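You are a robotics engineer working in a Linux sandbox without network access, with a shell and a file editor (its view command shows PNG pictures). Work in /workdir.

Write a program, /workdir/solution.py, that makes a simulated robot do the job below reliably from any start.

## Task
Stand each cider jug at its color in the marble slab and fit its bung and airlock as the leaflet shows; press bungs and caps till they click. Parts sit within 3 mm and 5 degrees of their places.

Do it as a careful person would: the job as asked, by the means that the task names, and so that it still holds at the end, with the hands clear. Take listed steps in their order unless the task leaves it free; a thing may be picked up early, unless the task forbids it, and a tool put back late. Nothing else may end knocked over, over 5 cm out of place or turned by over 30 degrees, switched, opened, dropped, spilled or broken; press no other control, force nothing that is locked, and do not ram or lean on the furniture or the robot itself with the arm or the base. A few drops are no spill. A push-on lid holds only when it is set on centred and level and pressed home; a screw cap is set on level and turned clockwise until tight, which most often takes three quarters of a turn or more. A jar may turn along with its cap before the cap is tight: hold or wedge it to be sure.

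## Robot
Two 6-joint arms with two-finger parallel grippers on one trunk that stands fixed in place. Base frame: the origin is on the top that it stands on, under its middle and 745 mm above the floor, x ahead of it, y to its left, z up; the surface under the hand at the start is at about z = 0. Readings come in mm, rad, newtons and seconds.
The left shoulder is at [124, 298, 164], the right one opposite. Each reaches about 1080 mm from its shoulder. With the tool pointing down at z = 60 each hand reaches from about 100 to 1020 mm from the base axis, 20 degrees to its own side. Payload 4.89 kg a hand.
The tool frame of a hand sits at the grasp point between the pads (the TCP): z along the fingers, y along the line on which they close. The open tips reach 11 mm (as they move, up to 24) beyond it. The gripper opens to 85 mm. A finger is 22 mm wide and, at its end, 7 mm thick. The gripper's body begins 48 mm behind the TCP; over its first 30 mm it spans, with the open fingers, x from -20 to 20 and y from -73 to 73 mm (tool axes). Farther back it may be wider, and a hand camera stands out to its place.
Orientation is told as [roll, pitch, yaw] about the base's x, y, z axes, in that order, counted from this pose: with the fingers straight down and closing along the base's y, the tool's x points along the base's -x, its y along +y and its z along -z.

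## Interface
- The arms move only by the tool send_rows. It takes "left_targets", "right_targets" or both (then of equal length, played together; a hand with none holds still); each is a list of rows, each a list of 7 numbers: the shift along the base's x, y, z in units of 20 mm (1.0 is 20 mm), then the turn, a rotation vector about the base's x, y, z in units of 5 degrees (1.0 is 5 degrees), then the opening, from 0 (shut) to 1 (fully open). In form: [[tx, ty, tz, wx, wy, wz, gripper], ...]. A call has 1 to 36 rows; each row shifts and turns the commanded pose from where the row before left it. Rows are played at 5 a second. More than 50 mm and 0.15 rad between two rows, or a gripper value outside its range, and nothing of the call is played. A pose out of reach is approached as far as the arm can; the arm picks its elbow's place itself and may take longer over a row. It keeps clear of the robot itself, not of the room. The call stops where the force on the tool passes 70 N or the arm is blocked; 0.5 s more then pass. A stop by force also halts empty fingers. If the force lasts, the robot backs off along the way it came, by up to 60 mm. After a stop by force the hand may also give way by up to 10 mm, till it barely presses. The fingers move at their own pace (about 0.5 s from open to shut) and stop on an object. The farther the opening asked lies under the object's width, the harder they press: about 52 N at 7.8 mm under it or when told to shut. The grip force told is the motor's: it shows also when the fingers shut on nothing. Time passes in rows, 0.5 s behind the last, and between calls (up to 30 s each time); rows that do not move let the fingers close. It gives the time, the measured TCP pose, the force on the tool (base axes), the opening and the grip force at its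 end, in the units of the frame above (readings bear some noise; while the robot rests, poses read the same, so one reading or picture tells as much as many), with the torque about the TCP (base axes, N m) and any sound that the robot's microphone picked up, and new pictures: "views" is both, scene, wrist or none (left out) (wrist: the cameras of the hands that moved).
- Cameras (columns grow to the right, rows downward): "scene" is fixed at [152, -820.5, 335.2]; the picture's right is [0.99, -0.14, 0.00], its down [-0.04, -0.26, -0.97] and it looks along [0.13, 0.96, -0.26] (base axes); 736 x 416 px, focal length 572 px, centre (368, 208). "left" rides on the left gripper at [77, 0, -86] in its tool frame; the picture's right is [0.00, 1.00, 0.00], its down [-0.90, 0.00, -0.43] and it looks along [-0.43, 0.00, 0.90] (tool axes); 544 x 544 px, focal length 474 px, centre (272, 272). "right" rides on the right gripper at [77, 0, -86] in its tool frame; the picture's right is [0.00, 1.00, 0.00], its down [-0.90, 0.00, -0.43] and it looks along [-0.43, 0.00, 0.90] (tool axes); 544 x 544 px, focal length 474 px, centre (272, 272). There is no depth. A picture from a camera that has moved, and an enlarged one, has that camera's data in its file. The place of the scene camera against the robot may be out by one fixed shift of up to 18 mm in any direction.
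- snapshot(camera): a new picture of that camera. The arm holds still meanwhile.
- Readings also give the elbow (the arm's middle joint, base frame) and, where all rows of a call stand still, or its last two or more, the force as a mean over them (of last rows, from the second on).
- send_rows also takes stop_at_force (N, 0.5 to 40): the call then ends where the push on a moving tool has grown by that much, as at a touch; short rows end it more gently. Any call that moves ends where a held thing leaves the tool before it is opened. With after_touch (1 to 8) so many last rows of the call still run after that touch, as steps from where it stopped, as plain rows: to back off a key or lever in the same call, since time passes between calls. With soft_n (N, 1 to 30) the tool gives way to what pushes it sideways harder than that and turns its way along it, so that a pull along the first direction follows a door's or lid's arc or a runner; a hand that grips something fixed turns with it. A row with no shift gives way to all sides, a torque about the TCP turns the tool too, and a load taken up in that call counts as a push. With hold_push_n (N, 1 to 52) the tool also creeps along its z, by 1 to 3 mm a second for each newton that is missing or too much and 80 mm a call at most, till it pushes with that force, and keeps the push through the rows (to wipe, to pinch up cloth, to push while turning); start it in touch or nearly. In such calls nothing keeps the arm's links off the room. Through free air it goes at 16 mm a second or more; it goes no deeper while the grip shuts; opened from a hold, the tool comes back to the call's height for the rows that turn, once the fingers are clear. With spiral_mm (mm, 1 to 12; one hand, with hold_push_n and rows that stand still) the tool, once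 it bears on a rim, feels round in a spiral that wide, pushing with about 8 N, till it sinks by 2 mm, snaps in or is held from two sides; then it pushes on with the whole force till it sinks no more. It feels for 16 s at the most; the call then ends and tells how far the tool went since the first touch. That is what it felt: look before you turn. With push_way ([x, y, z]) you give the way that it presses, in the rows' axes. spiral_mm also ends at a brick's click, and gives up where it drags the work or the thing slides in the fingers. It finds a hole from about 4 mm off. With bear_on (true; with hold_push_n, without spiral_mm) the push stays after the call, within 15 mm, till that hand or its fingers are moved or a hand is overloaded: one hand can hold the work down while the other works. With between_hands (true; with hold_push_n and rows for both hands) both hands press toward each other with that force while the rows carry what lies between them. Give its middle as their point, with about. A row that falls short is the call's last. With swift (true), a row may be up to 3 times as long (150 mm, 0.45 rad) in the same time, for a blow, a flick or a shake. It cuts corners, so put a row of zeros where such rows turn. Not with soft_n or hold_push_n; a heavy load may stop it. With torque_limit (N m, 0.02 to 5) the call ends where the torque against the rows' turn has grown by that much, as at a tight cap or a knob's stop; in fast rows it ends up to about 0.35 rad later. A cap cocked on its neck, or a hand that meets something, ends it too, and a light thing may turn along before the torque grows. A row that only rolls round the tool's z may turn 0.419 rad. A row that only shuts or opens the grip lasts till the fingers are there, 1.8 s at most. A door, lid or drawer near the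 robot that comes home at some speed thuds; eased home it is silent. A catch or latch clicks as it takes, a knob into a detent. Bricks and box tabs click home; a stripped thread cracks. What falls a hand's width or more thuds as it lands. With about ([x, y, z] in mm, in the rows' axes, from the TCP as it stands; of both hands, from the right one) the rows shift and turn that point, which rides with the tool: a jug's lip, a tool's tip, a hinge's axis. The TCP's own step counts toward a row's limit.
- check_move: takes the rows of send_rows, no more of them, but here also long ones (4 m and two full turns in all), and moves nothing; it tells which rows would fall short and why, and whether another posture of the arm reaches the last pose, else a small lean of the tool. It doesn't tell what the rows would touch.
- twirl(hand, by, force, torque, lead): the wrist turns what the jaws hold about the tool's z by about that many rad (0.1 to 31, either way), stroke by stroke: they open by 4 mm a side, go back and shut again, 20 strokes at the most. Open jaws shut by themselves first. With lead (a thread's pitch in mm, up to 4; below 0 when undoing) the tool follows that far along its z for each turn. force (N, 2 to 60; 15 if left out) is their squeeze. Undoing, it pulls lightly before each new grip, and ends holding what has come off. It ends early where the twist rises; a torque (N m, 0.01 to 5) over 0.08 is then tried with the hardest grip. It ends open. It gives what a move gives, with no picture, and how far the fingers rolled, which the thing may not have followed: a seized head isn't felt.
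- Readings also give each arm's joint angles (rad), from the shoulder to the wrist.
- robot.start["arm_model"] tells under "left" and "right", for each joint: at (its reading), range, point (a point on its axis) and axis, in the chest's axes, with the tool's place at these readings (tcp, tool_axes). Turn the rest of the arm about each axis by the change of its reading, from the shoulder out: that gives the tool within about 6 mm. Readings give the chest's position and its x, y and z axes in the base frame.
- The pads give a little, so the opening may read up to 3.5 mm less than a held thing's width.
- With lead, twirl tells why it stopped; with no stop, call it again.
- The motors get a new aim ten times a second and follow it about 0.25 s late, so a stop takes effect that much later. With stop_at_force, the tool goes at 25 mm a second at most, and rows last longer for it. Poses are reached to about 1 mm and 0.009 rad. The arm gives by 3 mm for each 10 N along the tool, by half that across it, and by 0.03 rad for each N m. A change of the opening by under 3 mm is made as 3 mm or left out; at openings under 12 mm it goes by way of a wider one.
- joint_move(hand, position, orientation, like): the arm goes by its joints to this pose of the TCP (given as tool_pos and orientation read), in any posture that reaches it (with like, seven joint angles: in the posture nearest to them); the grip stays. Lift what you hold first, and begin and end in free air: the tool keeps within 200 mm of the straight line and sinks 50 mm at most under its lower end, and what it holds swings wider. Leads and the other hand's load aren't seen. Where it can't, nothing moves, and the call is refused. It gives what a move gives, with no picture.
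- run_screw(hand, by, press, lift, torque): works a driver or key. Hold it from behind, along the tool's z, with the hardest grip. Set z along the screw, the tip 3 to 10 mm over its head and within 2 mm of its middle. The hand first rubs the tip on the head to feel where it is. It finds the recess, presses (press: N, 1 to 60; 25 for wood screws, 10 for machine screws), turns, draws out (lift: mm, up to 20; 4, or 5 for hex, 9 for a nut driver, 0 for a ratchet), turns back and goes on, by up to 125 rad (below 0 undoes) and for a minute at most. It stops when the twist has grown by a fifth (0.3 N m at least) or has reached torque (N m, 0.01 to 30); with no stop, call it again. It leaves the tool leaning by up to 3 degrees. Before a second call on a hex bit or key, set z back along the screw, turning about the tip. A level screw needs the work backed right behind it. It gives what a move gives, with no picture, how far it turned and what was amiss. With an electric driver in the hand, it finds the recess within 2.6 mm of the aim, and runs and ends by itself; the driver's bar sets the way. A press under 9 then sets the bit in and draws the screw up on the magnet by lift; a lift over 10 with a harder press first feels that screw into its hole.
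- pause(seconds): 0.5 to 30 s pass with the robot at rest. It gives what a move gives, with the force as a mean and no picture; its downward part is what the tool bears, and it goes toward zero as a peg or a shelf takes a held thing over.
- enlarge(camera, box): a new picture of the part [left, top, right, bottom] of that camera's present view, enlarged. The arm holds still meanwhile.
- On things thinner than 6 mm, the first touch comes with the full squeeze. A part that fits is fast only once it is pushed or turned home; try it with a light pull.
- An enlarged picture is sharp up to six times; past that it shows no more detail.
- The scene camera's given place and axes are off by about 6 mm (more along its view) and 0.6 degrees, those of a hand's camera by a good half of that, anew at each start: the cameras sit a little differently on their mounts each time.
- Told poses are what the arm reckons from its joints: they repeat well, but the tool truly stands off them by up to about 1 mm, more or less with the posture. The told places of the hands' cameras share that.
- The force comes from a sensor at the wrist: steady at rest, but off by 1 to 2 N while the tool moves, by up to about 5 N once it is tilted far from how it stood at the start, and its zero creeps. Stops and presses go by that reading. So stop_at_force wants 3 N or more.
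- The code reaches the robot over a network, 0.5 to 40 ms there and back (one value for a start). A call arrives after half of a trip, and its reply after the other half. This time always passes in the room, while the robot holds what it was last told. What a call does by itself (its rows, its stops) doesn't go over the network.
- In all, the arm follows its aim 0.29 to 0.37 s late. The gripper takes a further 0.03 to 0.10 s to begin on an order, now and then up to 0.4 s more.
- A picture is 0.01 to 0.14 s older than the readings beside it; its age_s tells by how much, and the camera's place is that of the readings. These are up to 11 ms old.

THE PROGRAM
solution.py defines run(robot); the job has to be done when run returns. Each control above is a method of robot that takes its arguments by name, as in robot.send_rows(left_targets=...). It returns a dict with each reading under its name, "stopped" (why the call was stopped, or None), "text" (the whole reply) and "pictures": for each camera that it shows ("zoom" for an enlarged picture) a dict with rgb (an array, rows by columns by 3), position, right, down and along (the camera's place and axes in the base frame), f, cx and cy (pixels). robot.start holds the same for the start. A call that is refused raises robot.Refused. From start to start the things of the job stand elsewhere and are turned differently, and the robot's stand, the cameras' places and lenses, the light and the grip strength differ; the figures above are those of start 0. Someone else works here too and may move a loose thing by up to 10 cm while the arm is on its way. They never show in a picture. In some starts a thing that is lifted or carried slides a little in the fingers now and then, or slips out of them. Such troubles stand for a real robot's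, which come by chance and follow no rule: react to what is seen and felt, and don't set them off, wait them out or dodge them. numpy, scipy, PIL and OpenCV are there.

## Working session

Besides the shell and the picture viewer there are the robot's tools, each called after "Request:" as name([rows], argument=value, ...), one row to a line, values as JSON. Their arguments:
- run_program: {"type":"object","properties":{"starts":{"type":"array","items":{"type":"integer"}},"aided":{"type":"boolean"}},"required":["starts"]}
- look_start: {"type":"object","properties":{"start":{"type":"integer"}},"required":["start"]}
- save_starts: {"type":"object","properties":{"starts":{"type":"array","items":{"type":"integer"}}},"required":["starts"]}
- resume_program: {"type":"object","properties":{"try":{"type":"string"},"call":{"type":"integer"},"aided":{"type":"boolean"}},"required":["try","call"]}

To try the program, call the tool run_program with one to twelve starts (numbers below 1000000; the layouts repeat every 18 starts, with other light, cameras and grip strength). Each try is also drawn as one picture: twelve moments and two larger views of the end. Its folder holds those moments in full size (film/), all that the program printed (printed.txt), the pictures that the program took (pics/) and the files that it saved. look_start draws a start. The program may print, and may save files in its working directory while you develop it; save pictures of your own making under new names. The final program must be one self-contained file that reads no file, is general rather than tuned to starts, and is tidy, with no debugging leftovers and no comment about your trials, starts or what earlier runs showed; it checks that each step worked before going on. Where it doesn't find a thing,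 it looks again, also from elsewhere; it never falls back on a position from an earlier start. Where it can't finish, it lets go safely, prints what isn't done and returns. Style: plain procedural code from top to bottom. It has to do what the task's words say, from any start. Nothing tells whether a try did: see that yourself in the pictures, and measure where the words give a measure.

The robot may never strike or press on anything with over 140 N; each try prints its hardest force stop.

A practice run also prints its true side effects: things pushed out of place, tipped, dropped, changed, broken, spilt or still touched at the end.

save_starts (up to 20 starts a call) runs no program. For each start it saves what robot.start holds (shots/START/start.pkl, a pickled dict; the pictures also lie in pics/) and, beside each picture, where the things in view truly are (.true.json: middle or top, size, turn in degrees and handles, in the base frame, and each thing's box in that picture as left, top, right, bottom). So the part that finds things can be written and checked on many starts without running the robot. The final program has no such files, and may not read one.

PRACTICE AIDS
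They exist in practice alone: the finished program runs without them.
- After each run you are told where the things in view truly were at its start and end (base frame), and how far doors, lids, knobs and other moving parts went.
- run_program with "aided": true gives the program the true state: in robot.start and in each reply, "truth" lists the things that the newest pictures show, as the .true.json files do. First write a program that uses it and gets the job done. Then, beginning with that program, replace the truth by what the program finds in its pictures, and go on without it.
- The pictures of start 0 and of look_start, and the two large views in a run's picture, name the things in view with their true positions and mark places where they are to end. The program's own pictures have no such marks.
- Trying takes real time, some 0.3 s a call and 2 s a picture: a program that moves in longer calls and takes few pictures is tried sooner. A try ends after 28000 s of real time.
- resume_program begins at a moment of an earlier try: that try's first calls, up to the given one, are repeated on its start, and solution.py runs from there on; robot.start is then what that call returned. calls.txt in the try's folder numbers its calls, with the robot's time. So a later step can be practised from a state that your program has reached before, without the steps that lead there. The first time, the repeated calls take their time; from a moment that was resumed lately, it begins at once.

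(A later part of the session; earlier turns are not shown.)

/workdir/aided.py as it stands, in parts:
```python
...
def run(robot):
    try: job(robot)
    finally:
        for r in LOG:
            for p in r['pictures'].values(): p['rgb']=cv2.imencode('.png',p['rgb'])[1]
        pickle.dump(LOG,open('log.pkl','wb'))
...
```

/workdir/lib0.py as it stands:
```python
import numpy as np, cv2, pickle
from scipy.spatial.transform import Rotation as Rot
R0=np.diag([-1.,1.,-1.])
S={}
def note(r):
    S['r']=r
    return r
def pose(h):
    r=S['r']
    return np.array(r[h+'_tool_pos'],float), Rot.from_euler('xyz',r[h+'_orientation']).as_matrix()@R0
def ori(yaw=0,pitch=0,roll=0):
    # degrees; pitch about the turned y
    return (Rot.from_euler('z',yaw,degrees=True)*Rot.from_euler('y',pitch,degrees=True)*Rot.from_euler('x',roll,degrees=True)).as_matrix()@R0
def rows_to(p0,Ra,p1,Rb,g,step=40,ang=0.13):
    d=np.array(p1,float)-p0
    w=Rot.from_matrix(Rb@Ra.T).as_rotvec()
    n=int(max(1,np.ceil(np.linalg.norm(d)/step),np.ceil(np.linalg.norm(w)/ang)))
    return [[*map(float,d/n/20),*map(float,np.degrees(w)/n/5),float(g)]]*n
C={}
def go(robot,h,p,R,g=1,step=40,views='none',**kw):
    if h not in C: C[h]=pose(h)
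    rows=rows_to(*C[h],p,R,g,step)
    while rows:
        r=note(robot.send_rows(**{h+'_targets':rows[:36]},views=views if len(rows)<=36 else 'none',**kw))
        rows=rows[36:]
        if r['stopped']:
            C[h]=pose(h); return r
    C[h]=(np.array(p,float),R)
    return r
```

Request:
run_program(starts=[0], aided=true)

```text
start 0: the program ran to its end; ended at 363 s after 238 calls; force stops 0; side effects: none; picture: runs/007_start0/film.png
truly, at the start (base frame, mm): marble jug slab middle [269.0, 53.0, 9.0], turned -85.0 degrees; brown stoneware jug middle [370.0, -196.0, 83.0], turned -55.0 degrees; airlock chamber middle [270.0, -172.0, 55.0], turned -90.0 degrees; airlock float middle [370.0, -300.0, 31.0], turned -90.0 degrees; blue stoneware jug middle [367.0, 395.0, 83.0], turned -50.0 degrees; airlock chamber middle [265.0, 410.0, 55.0], turned -85.0 degrees; airlock float middle [375.0, 291.0, 31.0], turned -85.0 degrees; rubber bung middle [270.0, -235.0, 46.0], turned -90.0 degrees; airlock cap middle [275.0, -308.0, 18.0], turned -90.0 degrees; rubber bung middle [270.0, 348.0, 46.0], turned -85.0 degrees; airlock cap middle [281.0, 275.0, 18.0], turned -85.0 degrees; airlock leaflet middle [608.0, 93.0, 133.0], turned -86.0 degrees; brown jug board middle [325.0, -240.0, 24.0], turned -90.0 degrees; blue jug board middle [326.0, 347.0, 24.0], turned -85.0 degrees
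truly, at the end (base frame, mm): marble jug slab middle [269.0, 53.0, 9.0], turned -85.0 degrees; brown stoneware jug middle [264.0, 108.0, 77.0], turned -85.0 degrees; airlock chamber middle [264.0, 110.0, 167.0], turned -21.0 degrees; airlock float middle [263.0, 110.0, 182.0], turned -66.0 degrees; blue stoneware jug middle [275.0, -3.0, 77.0], turned -85.0 degrees; airlock chamber middle [276.0, -3.0, 167.0], turned -15.0 degrees; airlock float middle [276.0, -5.0, 182.0], turned -62.0 degrees; rubber bung middle [264.0, 109.0, 146.0], turned -22.0 degrees; airlock cap middle [264.0, 110.0, 205.0], turned -20.0 degrees; rubber bung middle [275.0, -3.0, 146.0], turned -15.0 degrees; airlock cap middle [276.0, -3.0, 205.0], turned -15.0 degrees; brown jug board middle [325.0, -240.0, 24.0], turned -90.0 degrees; blue jug board middle [325.0, 347.0, 24.0], turned -85.0 degrees; small green t-shirt middle [317.0, -526.0, 32.0], its own corners (two of the hem, then the upper outer ends) [[241.0, -531.0, 2.0], [311.0, -523.0, 1.0], [370.0, -620.0, 1.0], [264.0, -456.0, 1.0]], the middle of its top edge [409.0, -552.0, 2.0], 20% lying open
76.9, -4.1, 214.6] o [-0.004, -0.014, -0.344] F [-1.3, 2.9, 39.2] T [0.1, -0.04, 0.0] w 39.2 39.2  []
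[316.4] cap open: p [276.9, -4.1, 214.6] o [-0.004, -0.014, -0.344] F [-0.7, 0.0, 0.2] T [-0.02, -0.11, 0.0] w 62.0 0.0  []
       ('airlock cap', [276.0, -3.0, 205.0], -15.0, 0, [199.0, 211.0])
       ('airlock cap', [276.0, -3.0, 205.0], -15.0, 0, [199.0, 211.0])
[332.0] cap down: p [273.3, -306.9, 37.4] o [-0.004, 0.002, -1.571] F [-0.1, 0.0, -0.1] T [0.02, -0.03, 0.02] w 62.0 0.1  []
[333.5] cap grip: p [273.4, -306.9, 37.5] o [-0.004, 0.002, -1.571] F [0.0, 0.0, -0.1] T [0.01, -0.01, 0.01] w 39.6 40.4  []
[334.7] cap lift: p [272.8, -306.9, 82.7] o [-0.004, 0.002, -1.571] F [-0.2, 0.5, -0.9] T [-0.06, -0.04, 0.0] w 39.6 40.5  []
       ('airlock cap', [273.0, -308.0, 63.0], -90.0, 0, [57.0, 69.0])
[336.9] cap up: p [272.7, -306.7, 311.7] o [-0.005, 0.002, -1.571] F [0.2, 0.8, -0.8] T [-0.11, 0.02, 0.0] w 39.6 40.7  []
[340.3] cap over: p [261.3, 109.2, 311.3] o [-0.004, 0.003, -0.345] F [-0.2, 0.1, -0.2] T [0.0, -0.03, 0.01] w 39.6 41.4  []
       ('airlock cap', [262.0, 109.0, 292.0], -20.0, 0, [286.0, 298.0])
[344.2] cap hover: p [261.4, 109.4, 239.4] o [-0.004, 0.003, -0.347] F [0.4, 0.5, 0.1] T [-0.06, 0.05, 0.01] w 39.6 40.5  []
       ('airlock cap', [262.0, 109.0, 220.0], -20.0, 0, [214.0, 226.0])
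[346.2] cap touch (seat z 223.0): p [262.0, 109.3, 225.7] o [-0.004, 0.003, -0.347] F [0.1, 0.6, 0.5] T [-0.13, -0.06, 0.01] w 39.6 40.7 stopped in row 7 (right hand): the force on the tool changed by as much as was asked; the commanded  []
[347.9] cap push 12: p [261.8, 110.5, 225.4] o [-0.002, 0.0, -0.348] F [0.9, -0.9, 11.3] T [-0.24, -0.05, 0.01] w 39.6 40.6  []
[349.5] cap push 20: p [262.2, 110.2, 224.2] o [-0.002, -0.002, -0.348] F [0.8, -3.5, 20.5] T [-0.26, 0.01, 0.0] w 39.6 41.1  ['heard: snap']
[351.1] cap push 30: p [262.3, 110.5, 224.1] o [-0.002, -0.003, -0.347] F [0.4, -3.0, 29.0] T [-0.31, 0.05, 0.0] w 39.6 41.4  []
[352.7] cap push 40: p [262.5, 110.4, 223.9] o [0.003, -0.004, -0.347] F [-0.7, -3.4, 39.6] T [-0.3, 0.03, 0.01] w 39.6 41.2  []
[354.4] cap push 50: p [262.6, 111.0, 204.2] o [0.005, -0.002, -0.347] F [-1.5, -3.9, 30.8] T [-0.1, -0.05, 0.01] w 39.2 39.4  []
[356.7] cap open: p [262.7, 110.8, 204.7] o [0.005, -0.002, -0.347] F [-0.2, 0.2, -0.2] T [-0.01, -0.03, 0.01] w 62.0 0.1  []
       ('airlock cap', [264.0, 110.0, 205.0], -20.0, 0, [199.0, 211.0])
       ('airlock cap', [264.0, 110.0, 205.0], -20.0, 0, [199.0, 211.0])
```

```bash
cd /workdir; grep -v "jug " runs/007_start0/printed.txt | cut -c1-330 | grep -v " up:\| down:\|stoneware"
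```

```text
[89.2] bung grip: p [269.2, 347.5, 72.5] o [-0.009, 0.0, -1.572] F [-0.6, -0.5, 3.5] T [0.05, 0.0, 0.0] w 25.2 18.7  []
[90.4] bung lift: p [269.0, 347.4, 116.9] o [-0.005, 0.002, -1.572] F [-0.2, 0.4, -0.2] T [-0.07, -0.05, -0.01] w 25.2 18.6  []
       ('rubber bung', [269.0, 347.0, 90.0], -85.0, 0, [76.0, 105.0])
[95.5] bung over: p [272.8, -2.1, 309.0] o [-0.001, 0.005, -0.354] F [-0.3, -0.1, -0.1] T [0.0, -0.04, 0.02] w 25.2 18.7  []
       ('rubber bung', [273.0, -2.0, 283.0], -15.0, 0, [269.0, 297.0])
[99.4] bung hover: p [274.2, -2.1, 194.3] o [-0.005, 0.003, -0.354] F [-0.2, -0.4, 0.4] T [0.05, -0.03, 0.01] w 32.4 52.4  []
       ('rubber bung', [274.0, -2.0, 168.0], -15.0, 0, [154.0, 182.0])
[102.0] bung touch (seat z 172.8): p [274.6, -2.3, 171.9] o [-0.005, 0.002, -0.356] F [0.1, 0.3, 1.5] T [-0.04, 0.03, 0.02] w 32.8 52.5 stopped in row 10 (left hand): the force on the tool changed by as much as was asked; the commanded  []
[103.6] bung push 12: p [274.6, -2.6, 171.9] o [-0.003, 0.003, -0.354] F [-1.3, 3.6, 13.8] T [-0.1, 0.15, 0.05] w 32.8 51.7  []
[105.2] bung push 20: p [274.7, -2.7, 171.9] o [-0.003, 0.002, -0.354] F [-3.4, 1.6, 20.5] T [0.26, 0.0, 0.09] w 32.8 51.8  []
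[106.8] bung push 30: p [274.7, -2.5, 171.8] o [-0.007, -0.002, -0.356] F [-2.3, 2.7, 29.9] T [0.12, 0.08, -0.01] w 32.8 52.0  []
[108.5] bung push 40: p [274.7, -2.6, 171.7] o [-0.007, -0.005, -0.356] F [-3.5, 3.2, 39.8] T [0.12, 0.06, -0.01] w 32.8 51.7  []
[110.1] bung push 50: p [274.7, -2.9, 170.1] o [-0.001, -0.009, -0.356] F [-5.2, 4.3, 49.7] T [0.39, -0.02, 0.01] w 32.8 52.2  []
[112.5] bung open: p [274.8, -2.7, 170.1] o [-0.001, -0.009, -0.356] F [0.0, -0.6, 0.2] T [0.09, 0.0, 0.0] w 55.6 0.0  []
       ('rubber bung', [275.0, -3.0, 146.0], -14.0, 0, [132.0, 160.0])
       ('rubber bung', [275.0, -3.0, 146.0], -14.0, 0, [132.0, 160.0])
[129.8] bung grip: p [269.4, -233.2, 72.7] o [0.0, 0.002, -1.569] F [0.0, 0.7, 0.2] T [-0.08, -0.03, 0.02] w 25.2 19.0  []
[131.1] bung lift: p [269.2, -233.2, 117.1] o [-0.002, 0.002, -1.571] F [-0.2, 1.1, -0.4] T [-0.15, -0.03, -0.01] w 25.2 18.7  []
       ('rubber bung', [269.0, -235.0, 91.0], -90.0, 0, [77.0, 105.0])
[136.1] bung over: p [263.3, 110.6, 309.8] o [0.0, 0.0, -0.351] F [-0.3, 0.5, -0.6] T [-0.06, -0.04, 0.0] w 25.2 18.3  []
       ('rubber bung', [265.0, 110.0, 284.0], -20.0, 0, [270.0, 298.0])
[140.0] bung hover: p [263.4, 110.1, 194.7] o [0.0, 0.0, -0.353] F [0.2, 0.7, 0.0] T [-0.1, 0.02, 0.02] w 32.8 52.3  []
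       ('rubber bung', [265.0, 110.0, 169.0], -20.0, 0, [155.0, 183.0])
[141.6] bung touch (seat z 172.8): p [263.1, 110.1, 186.1] o [0.0, 0.0, -0.353] F [0.0, 0.2, 0.8] T [-0.11, 0.01, 0.01] w 32.8 52.0 stopped in row 5 (right hand): the force on the tool changed by as much as was asked; the commanded  []
[143.2] bung push 12: p [263.1, 109.9, 176.3] o [-0.002, 0.0, -0.353] F [-1.0, -1.2, 1.1] T [-0.09, -0.02, 0.01] w 32.8 51.5  []
[144.8] bung push 20: p [262.9, 109.8, 171.9] o [-0.007, 0.0, -0.353] F [-3.8, -6.3, 19.7] T [-0.42, 0.15, 0.01] w 32.8 51.9  []
[146.4] bung push 30: p [262.9, 109.7, 171.8] o [-0.005, -0.002, -0.353] F [-3.8, -8.0, 29.5] T [-0.45, 0.2, 0.0] w 32.8 51.6  []
[148.1] bung push 40: p [262.9, 109.6, 171.6] o [0.002, -0.005, -0.352] F [-5.6, -8.5, 40.4] T [-0.44, 0.1, -0.01] w 32.8 52.0  []
[149.7] bung push 50: p [262.7, 109.5, 170.1] o [-0.002, -0.005, -0.353] F [-6.5, -10.2, 49.6] T [-0.56, 0.24, 0.01] w 32.8 51.8  []
[152.0] bung open: p [262.5, 109.1, 170.1] o [-0.003, -0.003, -0.353] F [0.0, 0.0, -0.1] T [0.0, -0.01, 0.0] w 55.6 0.1  []
       ('rubber bung', [264.0, 109.0, 146.0], -20.0, 0, [132.0, 160.0])
       ('rubber bung', [264.0, 109.0, 146.0], -20.0, 0, [132.0, 160.0])
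[168.9] chamber grip: p [264.8, 411.2, 73.4] o [-0.002, 0.014, -1.573] F [-0.6, 0.0, 0.6] T [-0.02, -0.1, 0.02] w 34.0 19.8  []
[170.2] chamber lift: p [265.1, 411.1, 118.7] o [-0.003, 0.014, -1.573] F [-0.2, 0.2, -0.9] T [-0.02, -0.05, 0.0] w 34.0 19.7  []
       ('airlock chamber', [265.0, 410.0, 100.0], -85.0, 0, [59.0, 141.0])
[175.4] chamber over: p [273.3, -0.2, 290.0] o [-0.007, 0.016, -0.348] F [-0.3, 0.6, -0.2] T [-0.09, -0.05, 0.01] w 34.0 19.2  []
       ('airlock chamber', [274.0, -1.0, 272.0], -15.0, 0, [231.0, 313.0])
[179.3] chamber hover: p [275.1, -0.3, 225.5] o [-0.003, 0.012, -0.349] F [-0.5, 0.3, -0.2] T [-0.04, -0.08, 0.01] w 34.0 19.3  []
       ('airlock chamber', [276.0, -1.0, 207.0], -15.0, 0, [166.0, 248.0])
[183.1] chamber touch (seat z 205.7): p [274.3, -0.6, 185.3] o [-0.005, 0.012, -0.349] F [-0.8, -1.6, 0.6] T [-0.07, -0.05, 0.01] w 34.0 19.5 stopped in row 16 (left hand): the force on the tool changed by as much as was asked; the commanded  []
[184.5] chamber open: p [274.3, -0.6, 185.3] o [-0.005, 0.012, -0.349] F [0.0, 0.0, -0.4] T [0.0, -0.01, 0.02] w 56.0 0.0  []
       ('airlock chamber', [275.0, -1.0, 167.0], -15.0, 0, [126.0, 208.0])
       ('airlock chamber', [275.0, -1.0, 167.0], -15.0, 0, [126.0, 208.0])
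[201.7] chamber grip: p [269.3, -171.3, 73.0] o [0.002, 0.009, -1.569] F [0.1, 0.0, 0.2] T [0.01, -0.01, 0.01] w 34.0 17.7  []
[202.9] chamber lift: p [269.8, -171.6, 117.6] o [0.002, 0.009, -1.569] F [-0.2, 1.0, -0.6] T [-0.13, -0.03, -0.02] w 34.0 17.1  []
       ('airlock chamber', [270.0, -172.0, 100.0], -90.0, 0, [59.0, 141.0])
[207.3] chamber over: p [264.1, 108.8, 289.2] o [0.0, 0.009, -0.346] F [0.5, 0.5, 0.0] T [-0.05, 0.04, 0.0] w 34.0 17.5  []
       ('airlock chamber', [265.0, 109.0, 271.0], -20.0, 0, [230.0, 312.0])
[211.1] chamber hover: p [263.3, 109.5, 224.4] o [0.0, 0.009, -0.347] F [0.1, 0.8, 0.0] T [-0.1, 0.02, 0.01] w 34.0 17.5  []
       ('airlock chamber', [264.0, 110.0, 207.0], -20.0, 0, [166.0, 248.0])
[214.8] chamber touch (seat z 205.7): p [263.6, 109.3, 185.0] o [0.007, 0.01, -0.347] F [0.1, -0.2, 0.5] T [-0.03, 0.03, 0.02] w 34.0 17.9 stopped in row 16 (right hand): the force on the tool changed by as much as was asked; the commanded []
[216.3] chamber open: p [263.7, 110.2, 184.9] o [0.007, 0.01, -0.347] F [0.4, 0.3, 0.2] T [-0.03, 0.05, 0.02] w 56.0 0.0  []
       ('airlock chamber', [264.0, 109.0, 167.0], -20.0, 0, [126.0, 208.0])
       ('airlock chamber', [264.0, 109.0, 167.0], -20.0, 0, [126.0, 208.0])
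[232.2] float grip: p [374.8, 290.4, 62.3] o [0.0, -0.005, -0.785] F [-0.4, 0.5, 0.4] T [-0.09, -0.07, 0.01] w 22.0 19.6  []
[233.4] float lift: p [374.3, 290.0, 107.2] o [0.0, -0.005, -0.785] F [-0.3, 0.2, 0.3] T [-0.03, -0.05, 0.0] w 22.0 20.3  []
       ('airlock float', [374.0, 290.0, 76.0], -85.0, 0, [57.0, 94.0])
[238.3] float over: p [273.1, -2.9, 310.3] o [0.004, -0.002, -0.347] F [-0.1, 0.3, 0.0] T [-0.05, -0.02, 0.0] w 22.0 20.0  []
       ('airlock float', [273.0, -3.0, 278.0], -60.0, 0, [260.0, 297.0])
[242.0] float hover: p [275.2, -2.4, 266.8] o [-0.002, -0.005, -0.348] F [-0.5, -0.3, 0.4] T [0.04, -0.07, 0.02] w 22.0 20.6  []
       ('airlock float', [275.0, -3.0, 235.0], -60.0, 0, [217.0, 254.0])
[245.0] float touch (seat z 233.2): p [274.8, -2.6, 233.4] o [-0.002, -0.005, -0.348] F [-0.1, 0.1, 0.5] T [-0.03, -0.01, 0.02] w 22.0 20.5  []
[246.4] float open: p [274.8, -2.6, 233.4] o [-0.002, -0.005, -0.348] F [-0.2, 0.0, 0.5] T [-0.01, -0.04, 0.02] w 44.0 0.0  []
       ('airlock float', [275.0, -4.0, 182.0], -62.0, 0, [163.0, 200.0])
       ('airlock float', [275.0, -4.0, 182.0], -62.0, 0, [163.0, 200.0])
[262.1] float grip: p [369.1, -299.5, 62.7] o [-0.003, 0.0, -0.786] F [-0.8, 1.1, 2.9] T [-0.14, -0.03, 0.01] w 22.0 20.0  []
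[263.4] float lift: p [369.1, -299.6, 107.2] o [-0.005, 0.0, -0.786] F [0.2, 0.7, -0.6] T [-0.09, 0.03, -0.01] w 22.0 20.2  []
       ('airlock float', [370.0, -300.0, 75.0], -90.0, 0, [57.0, 94.0])
[269.0] float over: p [263.2, 108.9, 309.1] o [-0.005, 0.002, -0.349] F [0.4, 0.7, -0.2] T [-0.08, 0.04, 0.01] w 22.0 19.9  []
       ('airlock float', [263.0, 109.0, 277.0], -65.0, 0, [258.0, 296.0])
[272.7] float hover: p [263.0, 110.4, 266.3] o [-0.005, 0.002, -0.351] F [0.1, 0.6, 0.2] T [-0.08, 0.01, 0.01] w 22.0 20.5  []
       ('airlock float', [263.0, 110.0, 234.0], -65.0, 0, [216.0, 253.0])
[275.7] float touch (seat z 233.2): p [262.8, 109.7, 233.1] o [-0.005, 0.002, -0.351] F [-0.2, 1.1, 0.0] T [-0.16, -0.02, 0.03] w 22.0 20.2  []
[277.1] float open: p [262.8, 109.6, 233.1] o [-0.005, 0.002, -0.351] F [-0.1, 1.2, -0.1] T [-0.16, -0.01, 0.02] w 44.0 0.0  []
       ('airlock float', [263.0, 110.0, 182.0], -65.0, 0, [163.0, 200.0])
       ('airlock float', [263.0, 110.0, 182.0], -65.0, 0, [163.0, 200.0])
[294.1] cap grip: p [281.4, 274.2, 35.2] o [0.002, -0.001, -1.569] F [-0.2, 0.3, 0.5] T [-0.05, -0.04, 0.0] w 39.2 41.0  []
[295.3] cap lift: p [281.5, 274.1, 80.3] o [0.0, -0.001, -1.569] F [-0.8, 0.6, -0.4] T [-0.1, -0.11, 0.0] w 39.2 40.2  []
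       ('airlock cap', [282.0, 275.0, 63.0], -85.0, 0, [57.0, 69.0])
[300.2] cap over: p [274.5, -2.9, 308.7] o [0.0, 0.002, -0.342] F [-0.6, 0.4, -0.3] T [-0.06, -0.09, 0.0] w 39.2 40.2  []
       ('airlock cap', [274.0, -3.0, 292.0], -15.0, 0, [286.0, 298.0])
[304.1] cap hover: p [275.6, -3.1, 237.1] o [0.0, 0.0, -0.344] F [-0.2, -0.4, 0.3] T [0.06, -0.03, 0.0] w 39.2 40.3  []
       ('airlock cap', [274.0, -3.0, 220.0], -15.0, 0, [214.0, 226.0])
[305.9] cap touch (seat z 223.0): p [275.8, -3.2, 223.1] o [0.0, 0.0, -0.344] F [-0.4, -0.1, 1.2] T [0.02, -0.06, 0.0] w 39.2 40.8 stopped in row 7 (left hand): the force on the tool changed by as much as was asked; the commanded p []
[307.6] cap push 12: p [275.8, -3.2, 222.1] o [0.0, -0.002, -0.344] F [-2.0, 0.6, 10.0] T [0.08, 0.04, 0.01] w 39.2 40.6  ['heard: snap']
[309.2] cap push 20: p [276.0, -3.6, 222.0] o [0.0, -0.002, -0.344] F [-2.6, 2.8, 20.7] T [0.22, 0.09, 0.02] w 39.2 40.8  []
[310.8] cap push 30: p [276.1, -3.4, 222.0] o [-0.002, -0.005, -0.344] F [-1.8, 1.9, 29.2] T [0.19, 0.07, 0.01] w 39.2 41.2  []
[312.4] cap push 40: p [276.8, -4.0, 221.3] o [-0.004, -0.01, -0.344] F [-3.2, 3.2, 38.9] T [0.07, 0.05, 0.01] w 39.2 41.7  []
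[314.1] cap push 50: p [276.9, -4.1, 214.6] o [-0.004, -0.014, -0.344] F [-1.3, 2.9, 39.2] T [0.1, -0.04, 0.0] w 39.2 39.2  []
[316.4] cap open: p [276.9, -4.1, 214.6] o [-0.004, -0.014, -0.344] F [-0.7, 0.0, 0.2] T [-0.02, -0.11, 0.0] w 62.0 0.0  []
       ('airlock cap', [276.0, -3.0, 205.0], -15.0, 0, [199.0, 211.0])
       ('airlock cap', [276.0, -3.0, 205.0], -15.0, 0, [199.0, 211.0])
[333.5] cap grip: p [273.4, -306.9, 37.5] o [-0.004, 0.002, -1.571] F [0.0, 0.0, -0.1] T [0.01, -0.01, 0.01] w 39.6 40.4  []
[334.7] cap lift: p [272.8, -306.9, 82.7] o [-0.004, 0.002, -1.571] F [-0.2, 0.5, -0.9] T [-0.06, -0.04, 0.0] w 39.6 40.5  []
       ('airlock cap', [273.0, -308.0, 63.0], -90.0, 0, [57.0, 69.0])
[340.3] cap over: p [261.3, 109.2, 311.3] o [-0.004, 0.003, -0.345] F [-0.2, 0.1, -0.2] T [0.0, -0.03, 0.01] w 39.6 41.4  []
       ('airlock cap', [262.0, 109.0, 292.0], -20.0, 0, [286.0, 298.0])
[344.2] cap hover: p [261.4, 109.4, 239.4] o [-0.004, 0.003, -0.347] F [0.4, 0.5, 0.1] T [-0.06, 0.05, 0.01] w 39.6 40.5  []
       ('airlock cap', [262.0, 109.0, 220.0], -20.0, 0, [214.0, 226.0])
[346.2] cap touch (seat z 223.0): p [262.0, 109.3, 225.7] o [-0.004, 0.003, -0.347] F [0.1, 0.6, 0.5] T [-0.13, -0.06, 0.01] w 39.6 40.7 stopped in row 7 (right hand): the force on the tool changed by as much as was asked; the commanded  []
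[347.9] cap push 12: p [261.8, 110.5, 225.4] o [-0.002, 0.0, -0.348] F [0.9, -0.9, 11.3] T [-0.24, -0.05, 0.01] w 39.6 40.6  []
[349.5] cap push 20: p [262.2, 110.2, 224.2] o [-0.002, -0.002, -0.348] F [0.8, -3.5, 20.5] T [-0.26, 0.01, 0.0] w 39.6 41.1  ['heard: snap']
[351.1] cap push 30: p [262.3, 110.5, 224.1] o [-0.002, -0.003, -0.347] F [0.4, -3.0, 29.0] T [-0.31, 0.05, 0.0] w 39.6 41.4  []
[352.7] cap push 40: p [262.5, 110.4, 223.9] o [0.003, -0.004, -0.347] F [-0.7, -3.4, 39.6] T [-0.3, 0.03, 0.01] w 39.6 41.2  []
[354.4] cap push 50: p [262.6, 111.0, 204.2] o [0.005, -0.002, -0.347] F [-1.5, -3.9, 30.8] T [-0.1, -0.05, 0.01] w 39.2 39.4  []
[356.7] cap open: p [262.7, 110.8, 204.7] o [0.005, -0.002, -0.347] F [-0.2, 0.2, -0.2] T [-0.01, -0.03, 0.01] w 62.0 0.1  []
       ('airlock cap', [264.0, 110.0, 205.0], -20.0, 0, [199.0, 211.0])
       ('airlock cap', [264.0, 110.0, 205.0], -20.0, 0, [199.0, 211.0])
```

```bash
cd /workdir; grep -n "heard" runs/007_start0/printed.txt | cut -c1-60; grep " down:\| up:" runs/007_start0/printed.txt | cut -c1-200; cat > ld.py <<'E'
import pickle,cv2,numpy as np
def load(run):
    L=pickle.load(open(f'/workdir/runs/{run}/log.pkl','rb'))
    for r in L:
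        for p in r['pictures'].values(): p['rgb']=cv2.imdecode(p['rgb'],1)
    return L
def sheet(ims,out,cols=4,scale=1.0,labels=None):
    ims=[cv2.resize(i,None,fx=scale,fy=scale,interpolation=cv2.INTER_AREA) if scale!=1 else i.copy() for i in ims]
    h=max(i.shape[0] for i in ims); w=max(i.shape[1] for i in ims)
    M=np.zeros((h*((len(ims)+cols-1)//cols),w*cols,3),np.uint8)
    for k,i in enumerate(ims):
        if i.ndim==2: i=np.dstack([i]*3)
        i=np.ascontiguousarray(i)
        if labels: cv2.putText(i,str(labels[k]),(3,12),0,0.42,(0,255,0),1)
        M[k//cols*h:k//cols*h+i.shape[0],k%cols*w:k%cols*w+i.shape[1]]=i
    cv2.imwrite(out,M[:,:,::-1])
E
python3 - <<'E'
from ld import *
L=load('007_start0')
for i,r in enumerate(L[16:40]):
    h=list(r['pictures'])[0]; print(i+16,r['t'],h,r[h+'_tool_pos'])
idx=list(range(4,12))+list(range(18,26))+list(range(34,42))
sheet([list(L[i]['pictures'].values())[0]['rgb'] for i in idx],'pics/a.png',6,0.55,idx)
E
```

```text
125:[307.6] cap push 12: p [275.8, -3.2, 222.1] o [0.0, -0.0
144:[349.5] cap push 20: p [262.2, 110.2, 224.2] o [-0.002, 
[27.0] jug down: p [366.2, 395.9, 159.6] o [-0.002, -0.004, -0.871] F [0.1, -0.5, 0.9] T [0.08, 0.0, 0.02] w 57.2 0.0  []
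[31.4] jug up: p [366.4, 395.8, 329.7] o [-0.003, -0.004, -0.871] F [-0.6, -0.2, -6.0] T [0.02, -0.1, -0.01] w 34.0 51.1  []
[57.6] jug down: p [369.5, -196.0, 160.6] o [0.002, 0.0, -0.96] F [0.2, 0.7, 0.4] T [-0.09, 0.02, 0.02] w 57.2 0.0  []
[61.9] jug up: p [369.1, -196.4, 330.2] o [0.0, 0.0, -0.96] F [-0.1, 0.6, -6.4] T [-0.08, 0.0, -0.01] w 34.0 51.2  []
[87.2] bung down: p [269.1, 347.5, 72.1] o [-0.007, 0.0, -1.572] F [-0.8, -0.5, 1.0] T [0.06, -0.12, 0.02] w 54.4 0.0  []
[92.5] bung up: p [270.0, 347.3, 309.3] o [-0.005, 0.002, -1.572] F [-0.3, -0.2, 0.1] T [0.03, -0.05, -0.01] w 25.2 19.2  []
[128.2] bung down: p [269.4, -233.2, 72.2] o [0.0, 0.002, -1.569] F [0.1, 0.9, 0.4] T [-0.12, 0.0, 0.01] w 54.4 0.0  []
[133.1] bung up: p [269.4, -233.5, 310.5] o [0.0, 0.002, -1.571] F [0.3, 0.7, -0.3] T [-0.09, 0.06, -0.01] w 25.2 18.8  []
[167.5] chamber down: p [264.8, 411.2, 73.3] o [-0.002, 0.014, -1.573] F [-0.5, -0.3, 0.2] T [0.04, -0.09, 0.01] w 55.6 0.1  []
[172.0] chamber up: p [264.6, 411.2, 290.3] o [-0.002, 0.014, -1.573] F [-0.2, 0.2, -0.3] T [-0.01, -0.05, 0.0] w 34.0 20.0  []
[200.2] chamber down: p [269.3, -171.3, 73.0] o [0.002, 0.009, -1.569] F [0.1, 0.1, 0.0] T [0.0, 0.02, 0.01] w 55.6 0.0  []
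[204.7] chamber up: p [269.5, -171.7, 290.0] o [0.002, 0.009, -1.567] F [0.4, 0.6, -0.8] T [-0.07, 0.05, -0.01] w 34.0 17.7  []
[230.8] float down: p [374.8, 290.4, 62.3] o [0.0, -0.005, -0.785] F [-0.5, 0.5, 0.5] T [-0.09, -0.08, 0.02] w 44.0 0.1  []
[235.4] float up: p [374.5, 289.9, 309.3] o [0.0, -0.003, -0.785] F [-0.5, 0.2, -0.8] T [-0.03, -0.09, -0.01] w 22.0 20.6  []
[260.7] float down: p [369.1, -299.5, 62.6] o [-0.003, 0.0, -0.786] F [0.2, 0.9, 0.1] T [-0.11, 0.02, 0.02] w 44.0 0.0  []
[265.4] float up: p [368.7, -299.8, 309.8] o [-0.003, 0.0, -0.786] F [0.1, 0.6, 0.0] T [-0.08, 0.0, -0.01] w 22.0 20.1  []
[292.7] cap down: p [281.3, 274.2, 35.1] o [0.0, -0.001, -1.569] F [-0.4, 0.1, 0.5] T [-0.02, -0.06, 0.01] w 62.0 0.0  []
[297.5] cap up: p [281.2, 274.2, 309.0] o [0.0, -0.001, -1.569] F [-0.4, 0.5, -0.4] T [-0.06, -0.06, -0.02] w 39.2 40.1  []
[332.0] cap down: p [273.3, -306.9, 37.4] o [-0.004, 0.002, -1.571] F [-0.1, 0.0, -0.1] T [0.02, -0.03, 0.02] w 62.0 0.1  []
[336.9] cap up: p [272.7, -306.7, 311.7] o [-0.005, 0.002, -1.571] F [0.2, 0.8, -0.8] T [-0.11, 0.02, 0.0] w 39.6 40.7  []
16 71.6 right [263.9, 106.6, 154.6]
17 74.7 right [268.4, 66.5, 222.0]
18 83.2 left [269.2, 305.5, 182.8]
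19 87.2 left [269.1, 347.5, 72.1]
20 90.4 left [269.0, 347.4, 116.9]
21 95.5 left [272.8, -2.1, 309.0]
22 97.5 left [313.6, -16.6, 221.1]
23 99.4 left [274.2, -2.1, 194.3]
24 112.5 left [274.8, -2.7, 170.1]
25 115.5 left [313.5, -15.0, 214.6]
26 124.2 right [269.1, -275.0, 183.4]
27 128.2 right [269.4, -233.2, 72.2]
28 131.1 right [269.2, -233.2, 117.1]
29 136.1 right [263.3, 110.6, 309.8]
30 138.2 right [302.9, 95.7, 221.4]
31 140.0 right [263.4, 110.1, 194.7]
32 152.0 right [262.5, 109.1, 170.1]
33 155.1 right [303.6, 94.2, 213.1]
34 163.4 left [264.8, 369.6, 149.4]
35 167.5 left [264.8, 411.2, 73.3]
36 170.2 left [265.1, 411.1, 118.7]
37 175.4 left [273.3, -0.2, 290.0]
38 177.4 left [313.9, -14.7, 244.3]
39 179.3 left [275.1, -0.3, 225.5]
```

View /workdir/pics/a.png

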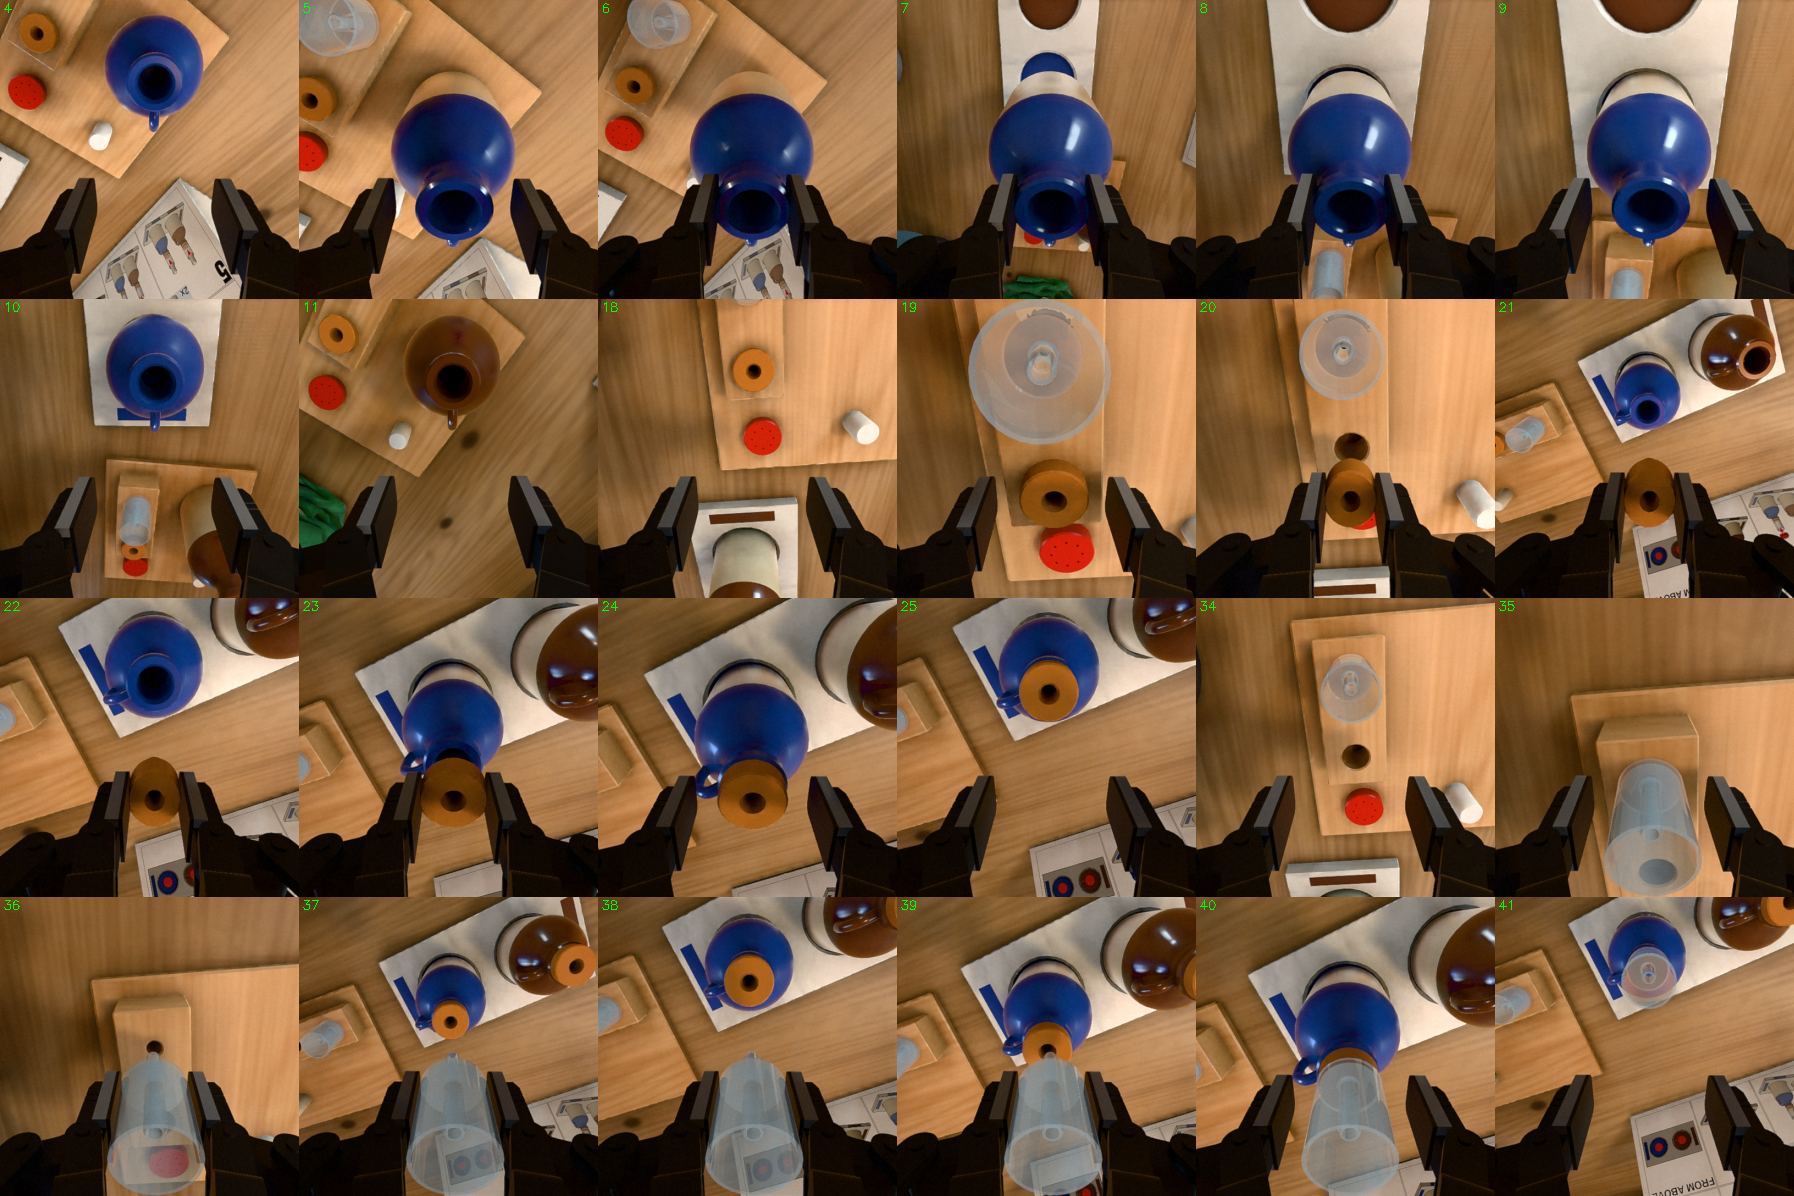

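```bash
cd /workdir; grep -n " 8[0-9]\.. s\| 9[0-9]\.. s" runs/007_start0/calls.txt; cat lib0.py > solution.py; cat >> solution.py <<'E'
def sh(tag,r,h='left'):
    extra=[l for l in r['text'].split('\n') if not l.startswith(('left_','right_','chest','t:','left joints','right joints'))]
    print(f"[{r['t']:.1f}] {tag}: p",r[h+'_tool_pos'],'F',r[h+'_ft_force'],'w',r[h+'_gripper_width'],r[h+'_finger_force'],extra,[k for k in r if not k.startswith(('left','right','chest'))])
    if r['pictures']: print('    ',[(t['centre'],t['tilt'],t['foot_top_z']) for t in r['truth'] if 'bung' in t['name'] or 'blue stone' in t['name']])
def dz(robot,d,g,n=1,**kw):
    return note(robot.send_rows(left_targets=[[0,0,d/20/n,0,0,0,g]]*n,**kw))
def run(robot):
    note(robot.start); sh('start',robot.start)
    g=21/85
    sh('touch',dz(robot,-28,g,10,stop_at_force=6,views='wrist'))
    for f in (10,20,30,40):
        sh('f%d'%f,dz(robot,-20,g,14,stop_at_force=f))
    sh('pull',dz(robot,6,g,4,stop_at_force=4,views='wrist'))
    sh('touch',dz(robot,-20,g,10,stop_at_force=6,views='wrist'))
    sh('open',dz(robot,0,0.6,2))
    sh('up',dz(robot,30,0.6,2))
    sh('shut',dz(robot,0,0,2))
    for f in (10,20,30,40):
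        sh('top f%d'%f,dz(robot,-30,0,20,stop_at_force=f))
    sh('hold',dz(robot,0,0,8,hold_push_n=50))
    sh('still',dz(robot,0,0,2))
    sh('up1',dz(robot,1,0,2))
    sh('up',dz(robot,40,0,2,views='wrist'))
E
```

```text
51:51 81.2 s send_rows
52:52 82.4 s send_rows
53:53 83.2 s send_rows
54:54 84.3 s send_rows
55:55 85.5 s send_rows
56:56 87.2 s send_rows
57:57 89.2 s send_rows
58:58 90.4 s send_rows
59:59 92.5 s send_rows
60:60 95.5 s send_rows
61:61 96.7 s send_rows
62:62 97.5 s send_rows
63:63 98.6 s send_rows
64:64 99.4 s send_rows
```

Request:
resume_program(try="007_start0", call=64, aided=true)

```text
start 0: the program ran to its end; ended at 135 s after 18 calls; force stops 0; side effects: none; picture: runs/008_start0/film.png
truly, at the start (base frame, mm): marble jug slab middle [269.0, 53.0, 9.0], turned -85.0 degrees; brown stoneware jug middle [370.0, -196.0, 83.0], turned -55.0 degrees; airlock chamber middle [270.0, -172.0, 55.0], turned -90.0 degrees; airlock float middle [370.0, -300.0, 31.0], turned -90.0 degrees; blue stoneware jug middle [367.0, 395.0, 83.0], turned -50.0 degrees; airlock chamber middle [265.0, 410.0, 55.0], turned -85.0 degrees; airlock float middle [375.0, 291.0, 31.0], turned -85.0 degrees; rubber bung middle [270.0, -235.0, 46.0], turned -90.0 degrees; airlock cap middle [275.0, -308.0, 18.0], turned -90.0 degrees; rubber bung middle [270.0, 348.0, 46.0], turned -85.0 degrees; airlock cap middle [281.0, 275.0, 18.0], turned -85.0 degrees; airlock leaflet middle [608.0, 93.0, 133.0], turned -86.0 degrees; brown jug board middle [325.0, -240.0, 24.0], turned -90.0 degrees; blue jug board middle [326.0, 347.0, 24.0], turned -85.0 degrees
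truly, at the end (base frame, mm): marble jug slab middle [269.0, 53.0, 9.0], turned -85.0 degrees; brown stoneware jug middle [264.0, 107.0, 77.0], turned -85.0 degrees; airlock chamber middle [270.0, -172.0, 55.0], turned -90.0 degrees; airlock float middle [370.0, -300.0, 31.0], turned -90.0 degrees; blue stoneware jug middle [275.0, -3.0, 77.0], turned -85.0 degrees; airlock chamber middle [265.0, 410.0, 55.0], turned -85.0 degrees; airlock float middle [375.0, 291.0, 31.0], turned -85.0 degrees; rubber bung middle [270.0, -235.0, 46.0], turned -90.0 degrees; airlock cap middle [275.0, -308.0, 18.0], turned -90.0 degrees; rubber bung middle [275.0, -3.0, 146.0], turned -14.0 degrees; brown jug board middle [325.0, -240.0, 24.0], turned -90.0 degrees; small green t-shirt middle [317.0, -526.0, 32.0], its own corners (two of the hem, then the upper outer ends) [[241.0, -531.0, 2.0], [311.0, -523.0, 1.0], [370.0, -620.0, 1.0], [264.0, -456.0, 1.0]], the middle of its top edge [409.0, -552.0, 2.0], 20% lying open; airlock leaflet middle [608.0, 93.0, 133.0], turned -86.0 degrees; blue jug board middle [325.0, 347.0, 24.0], turned -85.0 degrees
ed; the commanded pose now lies on the row's line, as far along as the tool got"] ['stopped', 'text', 't', 'stopped in row 6 (left hand)', 'truth', 'pictures']
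     [([275.0, -3.0, 77.0], 0, [6.0, 148.0]), ([270.0, -235.0, 46.0], 0, [32.0, 60.0]), ([275.0, -2.0, 146.0], 0, [132.0, 160.0])]
[115.5] open: p [274.4, -2.2, 171.0] F [0.1, -0.1, 0.6] w 51.6 0.1 [] ['stopped', 'text', 't', 'truth', 'pictures']
[116.5] up: p [274.0, -2.0, 200.7] F [-0.6, -0.5, -0.3] w 51.6 0.0 [] ['stopped', 'text', 't', 'truth', 'pictures']
[117.9] shut: p [274.0, -2.0, 200.9] F [-0.7, -0.7, -0.4] w 0.0 37.0 [] ['stopped', 'text', 't', 'truth', 'pictures']
[121.6] top f10: p [274.6, -2.3, 183.6] F [-0.2, -0.1, 1.5] w 0.0 37.5 ["stopped in row 16 (left hand): the force on the tool changed by as much as was asked; the commanded pose now lies on the row's line, as far along as the tool got"] ['stopped', 'text', 't', 'stopped in row 16 (left hand)', 'truth', 'pictures']
[123.6] top f20: p [274.8, -2.5, 183.6] F [-0.3, -0.1, 2.2] w 0.0 37.1 ["stopped in row 7 (left hand): the force on the tool changed by as much as was asked; the commanded pose now lies on the row's line, as far along as the tool got"] ['stopped', 'text', 't', 'stopped in row 7 (left hand)', 'truth', 'pictures']
[126.2] top f30: p [274.9, -2.7, 183.6] F [0.6, -1.3, 2.0] w 0.0 37.0 ["stopped in row 10 (left hand): the force on the tool changed by as much as was asked; the commanded pose now lies on the row's line, as far along as the tool got"] ['stopped', 'text', 't', 'stopped in row 10 (left hand)', 'truth', 'pictures']
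[129.3] top f40: p [274.9, -2.5, 183.6] F [-0.4, -0.4, 2.9] w 0.0 37.1 ["stopped in row 13 (left hand): the force on the tool changed by as much as was asked; the commanded pose now lies on the row's line, as far along as the tool got"] ['stopped', 'text', 't', 'stopped in row 13 (left hand)', 'truth', 'pictures']
[131.5] hold: p [274.8, -2.8, 183.4] F [-5.2, 4.6, 51.8] w 0.0 42.1 [] ['stopped', 'text', 't', 'truth', 'pictures']
[132.5] still: p [274.8, -2.9, 183.4] F [-4.9, 4.1, 51.6] w 0.0 41.8 [] ['stopped', 'text', 't', 'truth', 'pictures']
[133.5] up1: p [274.8, -2.9, 183.4] F [-4.3, 4.4, 48.3] w 0.0 41.7 [] ['stopped', 'text', 't', 'truth', 'pictures']
[134.5] up: p [274.0, -1.5, 204.6] F [-0.3, -0.1, -0.4] w 0.0 37.2 [] ['stopped', 'text', 't', 'truth', 'pictures']
     [([275.0, -3.0, 77.0], 0, [6.0, 148.0]), ([270.0, -235.0, 46.0], 0, [32.0, 60.0]), ([275.0, -3.0, 146.0], 0, [132.0, 160.0])]
```

```bash
cd /workdir; cut -c1-420 $(ls -d runs/* | tail -1)/printed.txt
```

```text
[99.4] start: p [273.9, -2.1, 194.2] F [-0.2, -0.4, 0.4] w 32.4 51.4 [] ['stopped', 'text', 't', 'truth', 'pictures', 'arm_model']
     [([275.0, -3.0, 77.0], 0, [6.0, 148.0]), ([270.0, -235.0, 46.0], 0, [32.0, 60.0]), ([274.0, -2.0, 168.0], 0, [154.0, 182.0])]
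[102.0] touch: p [274.6, -2.0, 171.8] F [0.2, 0.0, 1.2] w 32.8 51.4 ["stopped in row 10 (left hand): the force on the tool changed by as much as was asked; the commanded pose now lies on the row's line, as far along as the tool got"] ['stopped', 'text', 't', 'stopped in row 10 (left hand)', 'truth', 'pictures']
     [([275.0, -3.0, 77.0], 0, [6.0, 148.0]), ([270.0, -235.0, 46.0], 0, [32.0, 60.0]), ([275.0, -2.0, 146.0], 0, [132.0, 160.0])]
[103.4] f10: p [274.6, -2.1, 171.8] F [-0.1, 0.0, 1.4] w 32.8 51.4 ["stopped in row 4 (left hand): the force on the tool changed by as much as was asked; the commanded pose now lies on the row's line, as far along as the tool got"] ['stopped', 'text', 't', 'stopped in row 4 (left hand)', 'truth', 'pictures']
[105.4] f20: p [274.7, -2.1, 171.7] F [-0.4, -0.7, 1.1] w 32.8 51.8 ["stopped in row 7 (left hand): the force on the tool changed by as much as was asked; the commanded pose now lies on the row's line, as far along as the tool got"] ['stopped', 'text', 't', 'stopped in row 7 (left hand)', 'truth', 'pictures']
[108.0] f30: p [274.8, -2.4, 171.7] F [-0.3, -0.2, 1.4] w 32.8 52.0 ["stopped in row 10 (left hand): the force on the tool changed by as much as was asked; the commanded pose now lies on the row's line, as far along as the tool got"] ['stopped', 'text', 't', 'stopped in row 10 (left hand)', 'truth', 'pictures']
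[111.2] f40: p [274.3, -2.4, 170.8] F [-0.1, 0.0, 0.2] w 32.8 51.9 ["stopped in row 13 (left hand): the force on the tool changed by as much as was asked; the commanded pose now lies on the row's line, as far along as the tool got"] ['stopped', 'text', 't', 'stopped in row 13 (left hand)', 'truth', 'pictures']
[112.6] pull: p [274.5, -2.2, 177.4] F [0.5, 0.0, -0.4] w 32.8 52.1 [] ['stopped', 'text', 't', 'truth', 'pictures']
     [([275.0, -3.0, 77.0], 0, [6.0, 148.0]), ([270.0, -235.0, 46.0], 0, [32.0, 60.0]), ([274.0, -2.0, 152.0], 0, [138.0, 166.0])]
[114.3] touch: p [274.4, -2.2, 171.1] F [0.2, -0.1, 1.4] w 32.8 51.5 ["stopped in row 6 (left hand): the force on the tool changed by as much as was asked; the commanded pose now lies on the row's line, as far along as the tool got"] ['stopped', 'text', 't', 'stopped in row 6 (left hand)', 'truth', 'pictures']
     [([275.0, -3.0, 77.0], 0, [6.0, 148.0]), ([270.0, -235.0, 46.0], 0, [32.0, 60.0]), ([275.0, -2.0, 146.0], 0, [132.0, 160.0])]
[115.5] open: p [274.4, -2.2, 171.0] F [0.1, -0.1, 0.6] w 51.6 0.1 [] ['stopped', 'text', 't', 'truth', 'pictures']
[116.5] up: p [274.0, -2.0, 200.7] F [-0.6, -0.5, -0.3] w 51.6 0.0 [] ['stopped', 'text', 't', 'truth', 'pictures']
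[117.9] shut: p [274.0, -2.0, 200.9] F [-0.7, -0.7, -0.4] w 0.0 37.0 [] ['stopped', 'text', 't', 'truth', 'pictures']
[121.6] top f10: p [274.6, -2.3, 183.6] F [-0.2, -0.1, 1.5] w 0.0 37.5 ["stopped in row 16 (left hand): the force on the tool changed by as much as was asked; the commanded pose now lies on the row's line, as far along as the tool got"] ['stopped', 'text', 't', 'stopped in row 16 (left hand)', 'truth', 'pictures']
[123.6] top f20: p [274.8, -2.5, 183.6] F [-0.3, -0.1, 2.2] w 0.0 37.1 ["stopped in row 7 (left hand): the force on the tool changed by as much as was asked; the commanded pose now lies on the row's line, as far along as the tool got"] ['stopped', 'text', 't', 'stopped in row 7 (left hand)', 'truth', 'pictures']
[126.2] top f30: p [274.9, -2.7, 183.6] F [0.6, -1.3, 2.0] w 0.0 37.0 ["stopped in row 10 (left hand): the force on the tool changed by as much as was asked; the commanded pose now lies on the row's line, as far along as the tool got"] ['stopped', 'text', 't', 'stopped in row 10 (left hand)', 'truth', 'pictures']
[129.3] top f40: p [274.9, -2.5, 183.6] F [-0.4, -0.4, 2.9] w 0.0 37.1 ["stopped in row 13 (left hand): the force on the tool changed by as much as was asked; the commanded pose now lies on the row's line, as far along as the tool got"] ['stopped', 'text', 't', 'stopped in row 13 (left hand)', 'truth', 'pictures']
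[131.5] hold: p [274.8, -2.8, 183.4] F [-5.2, 4.6, 51.8] w 0.0 42.1 [] ['stopped', 'text', 't', 'truth', 'pictures']
[132.5] still: p [274.8, -2.9, 183.4] F [-4.9, 4.1, 51.6] w 0.0 41.8 [] ['stopped', 'text', 't', 'truth', 'pictures']
[133.5] up1: p [274.8, -2.9, 183.4] F [-4.3, 4.4, 48.3] w 0.0 41.7 [] ['stopped', 'text', 't', 'truth', 'pictures']
[134.5] up: p [274.0, -1.5, 204.6] F [-0.3, -0.1, -0.4] w 0.0 37.2 [] ['stopped', 'text', 't', 'truth', 'pictures']
     [([275.0, -3.0, 77.0], 0, [6.0, 148.0]), ([270.0, -235.0, 46.0], 0, [32.0, 60.0]), ([275.0, -3.0, 146.0], 0, [132.0, 160.0])]
```

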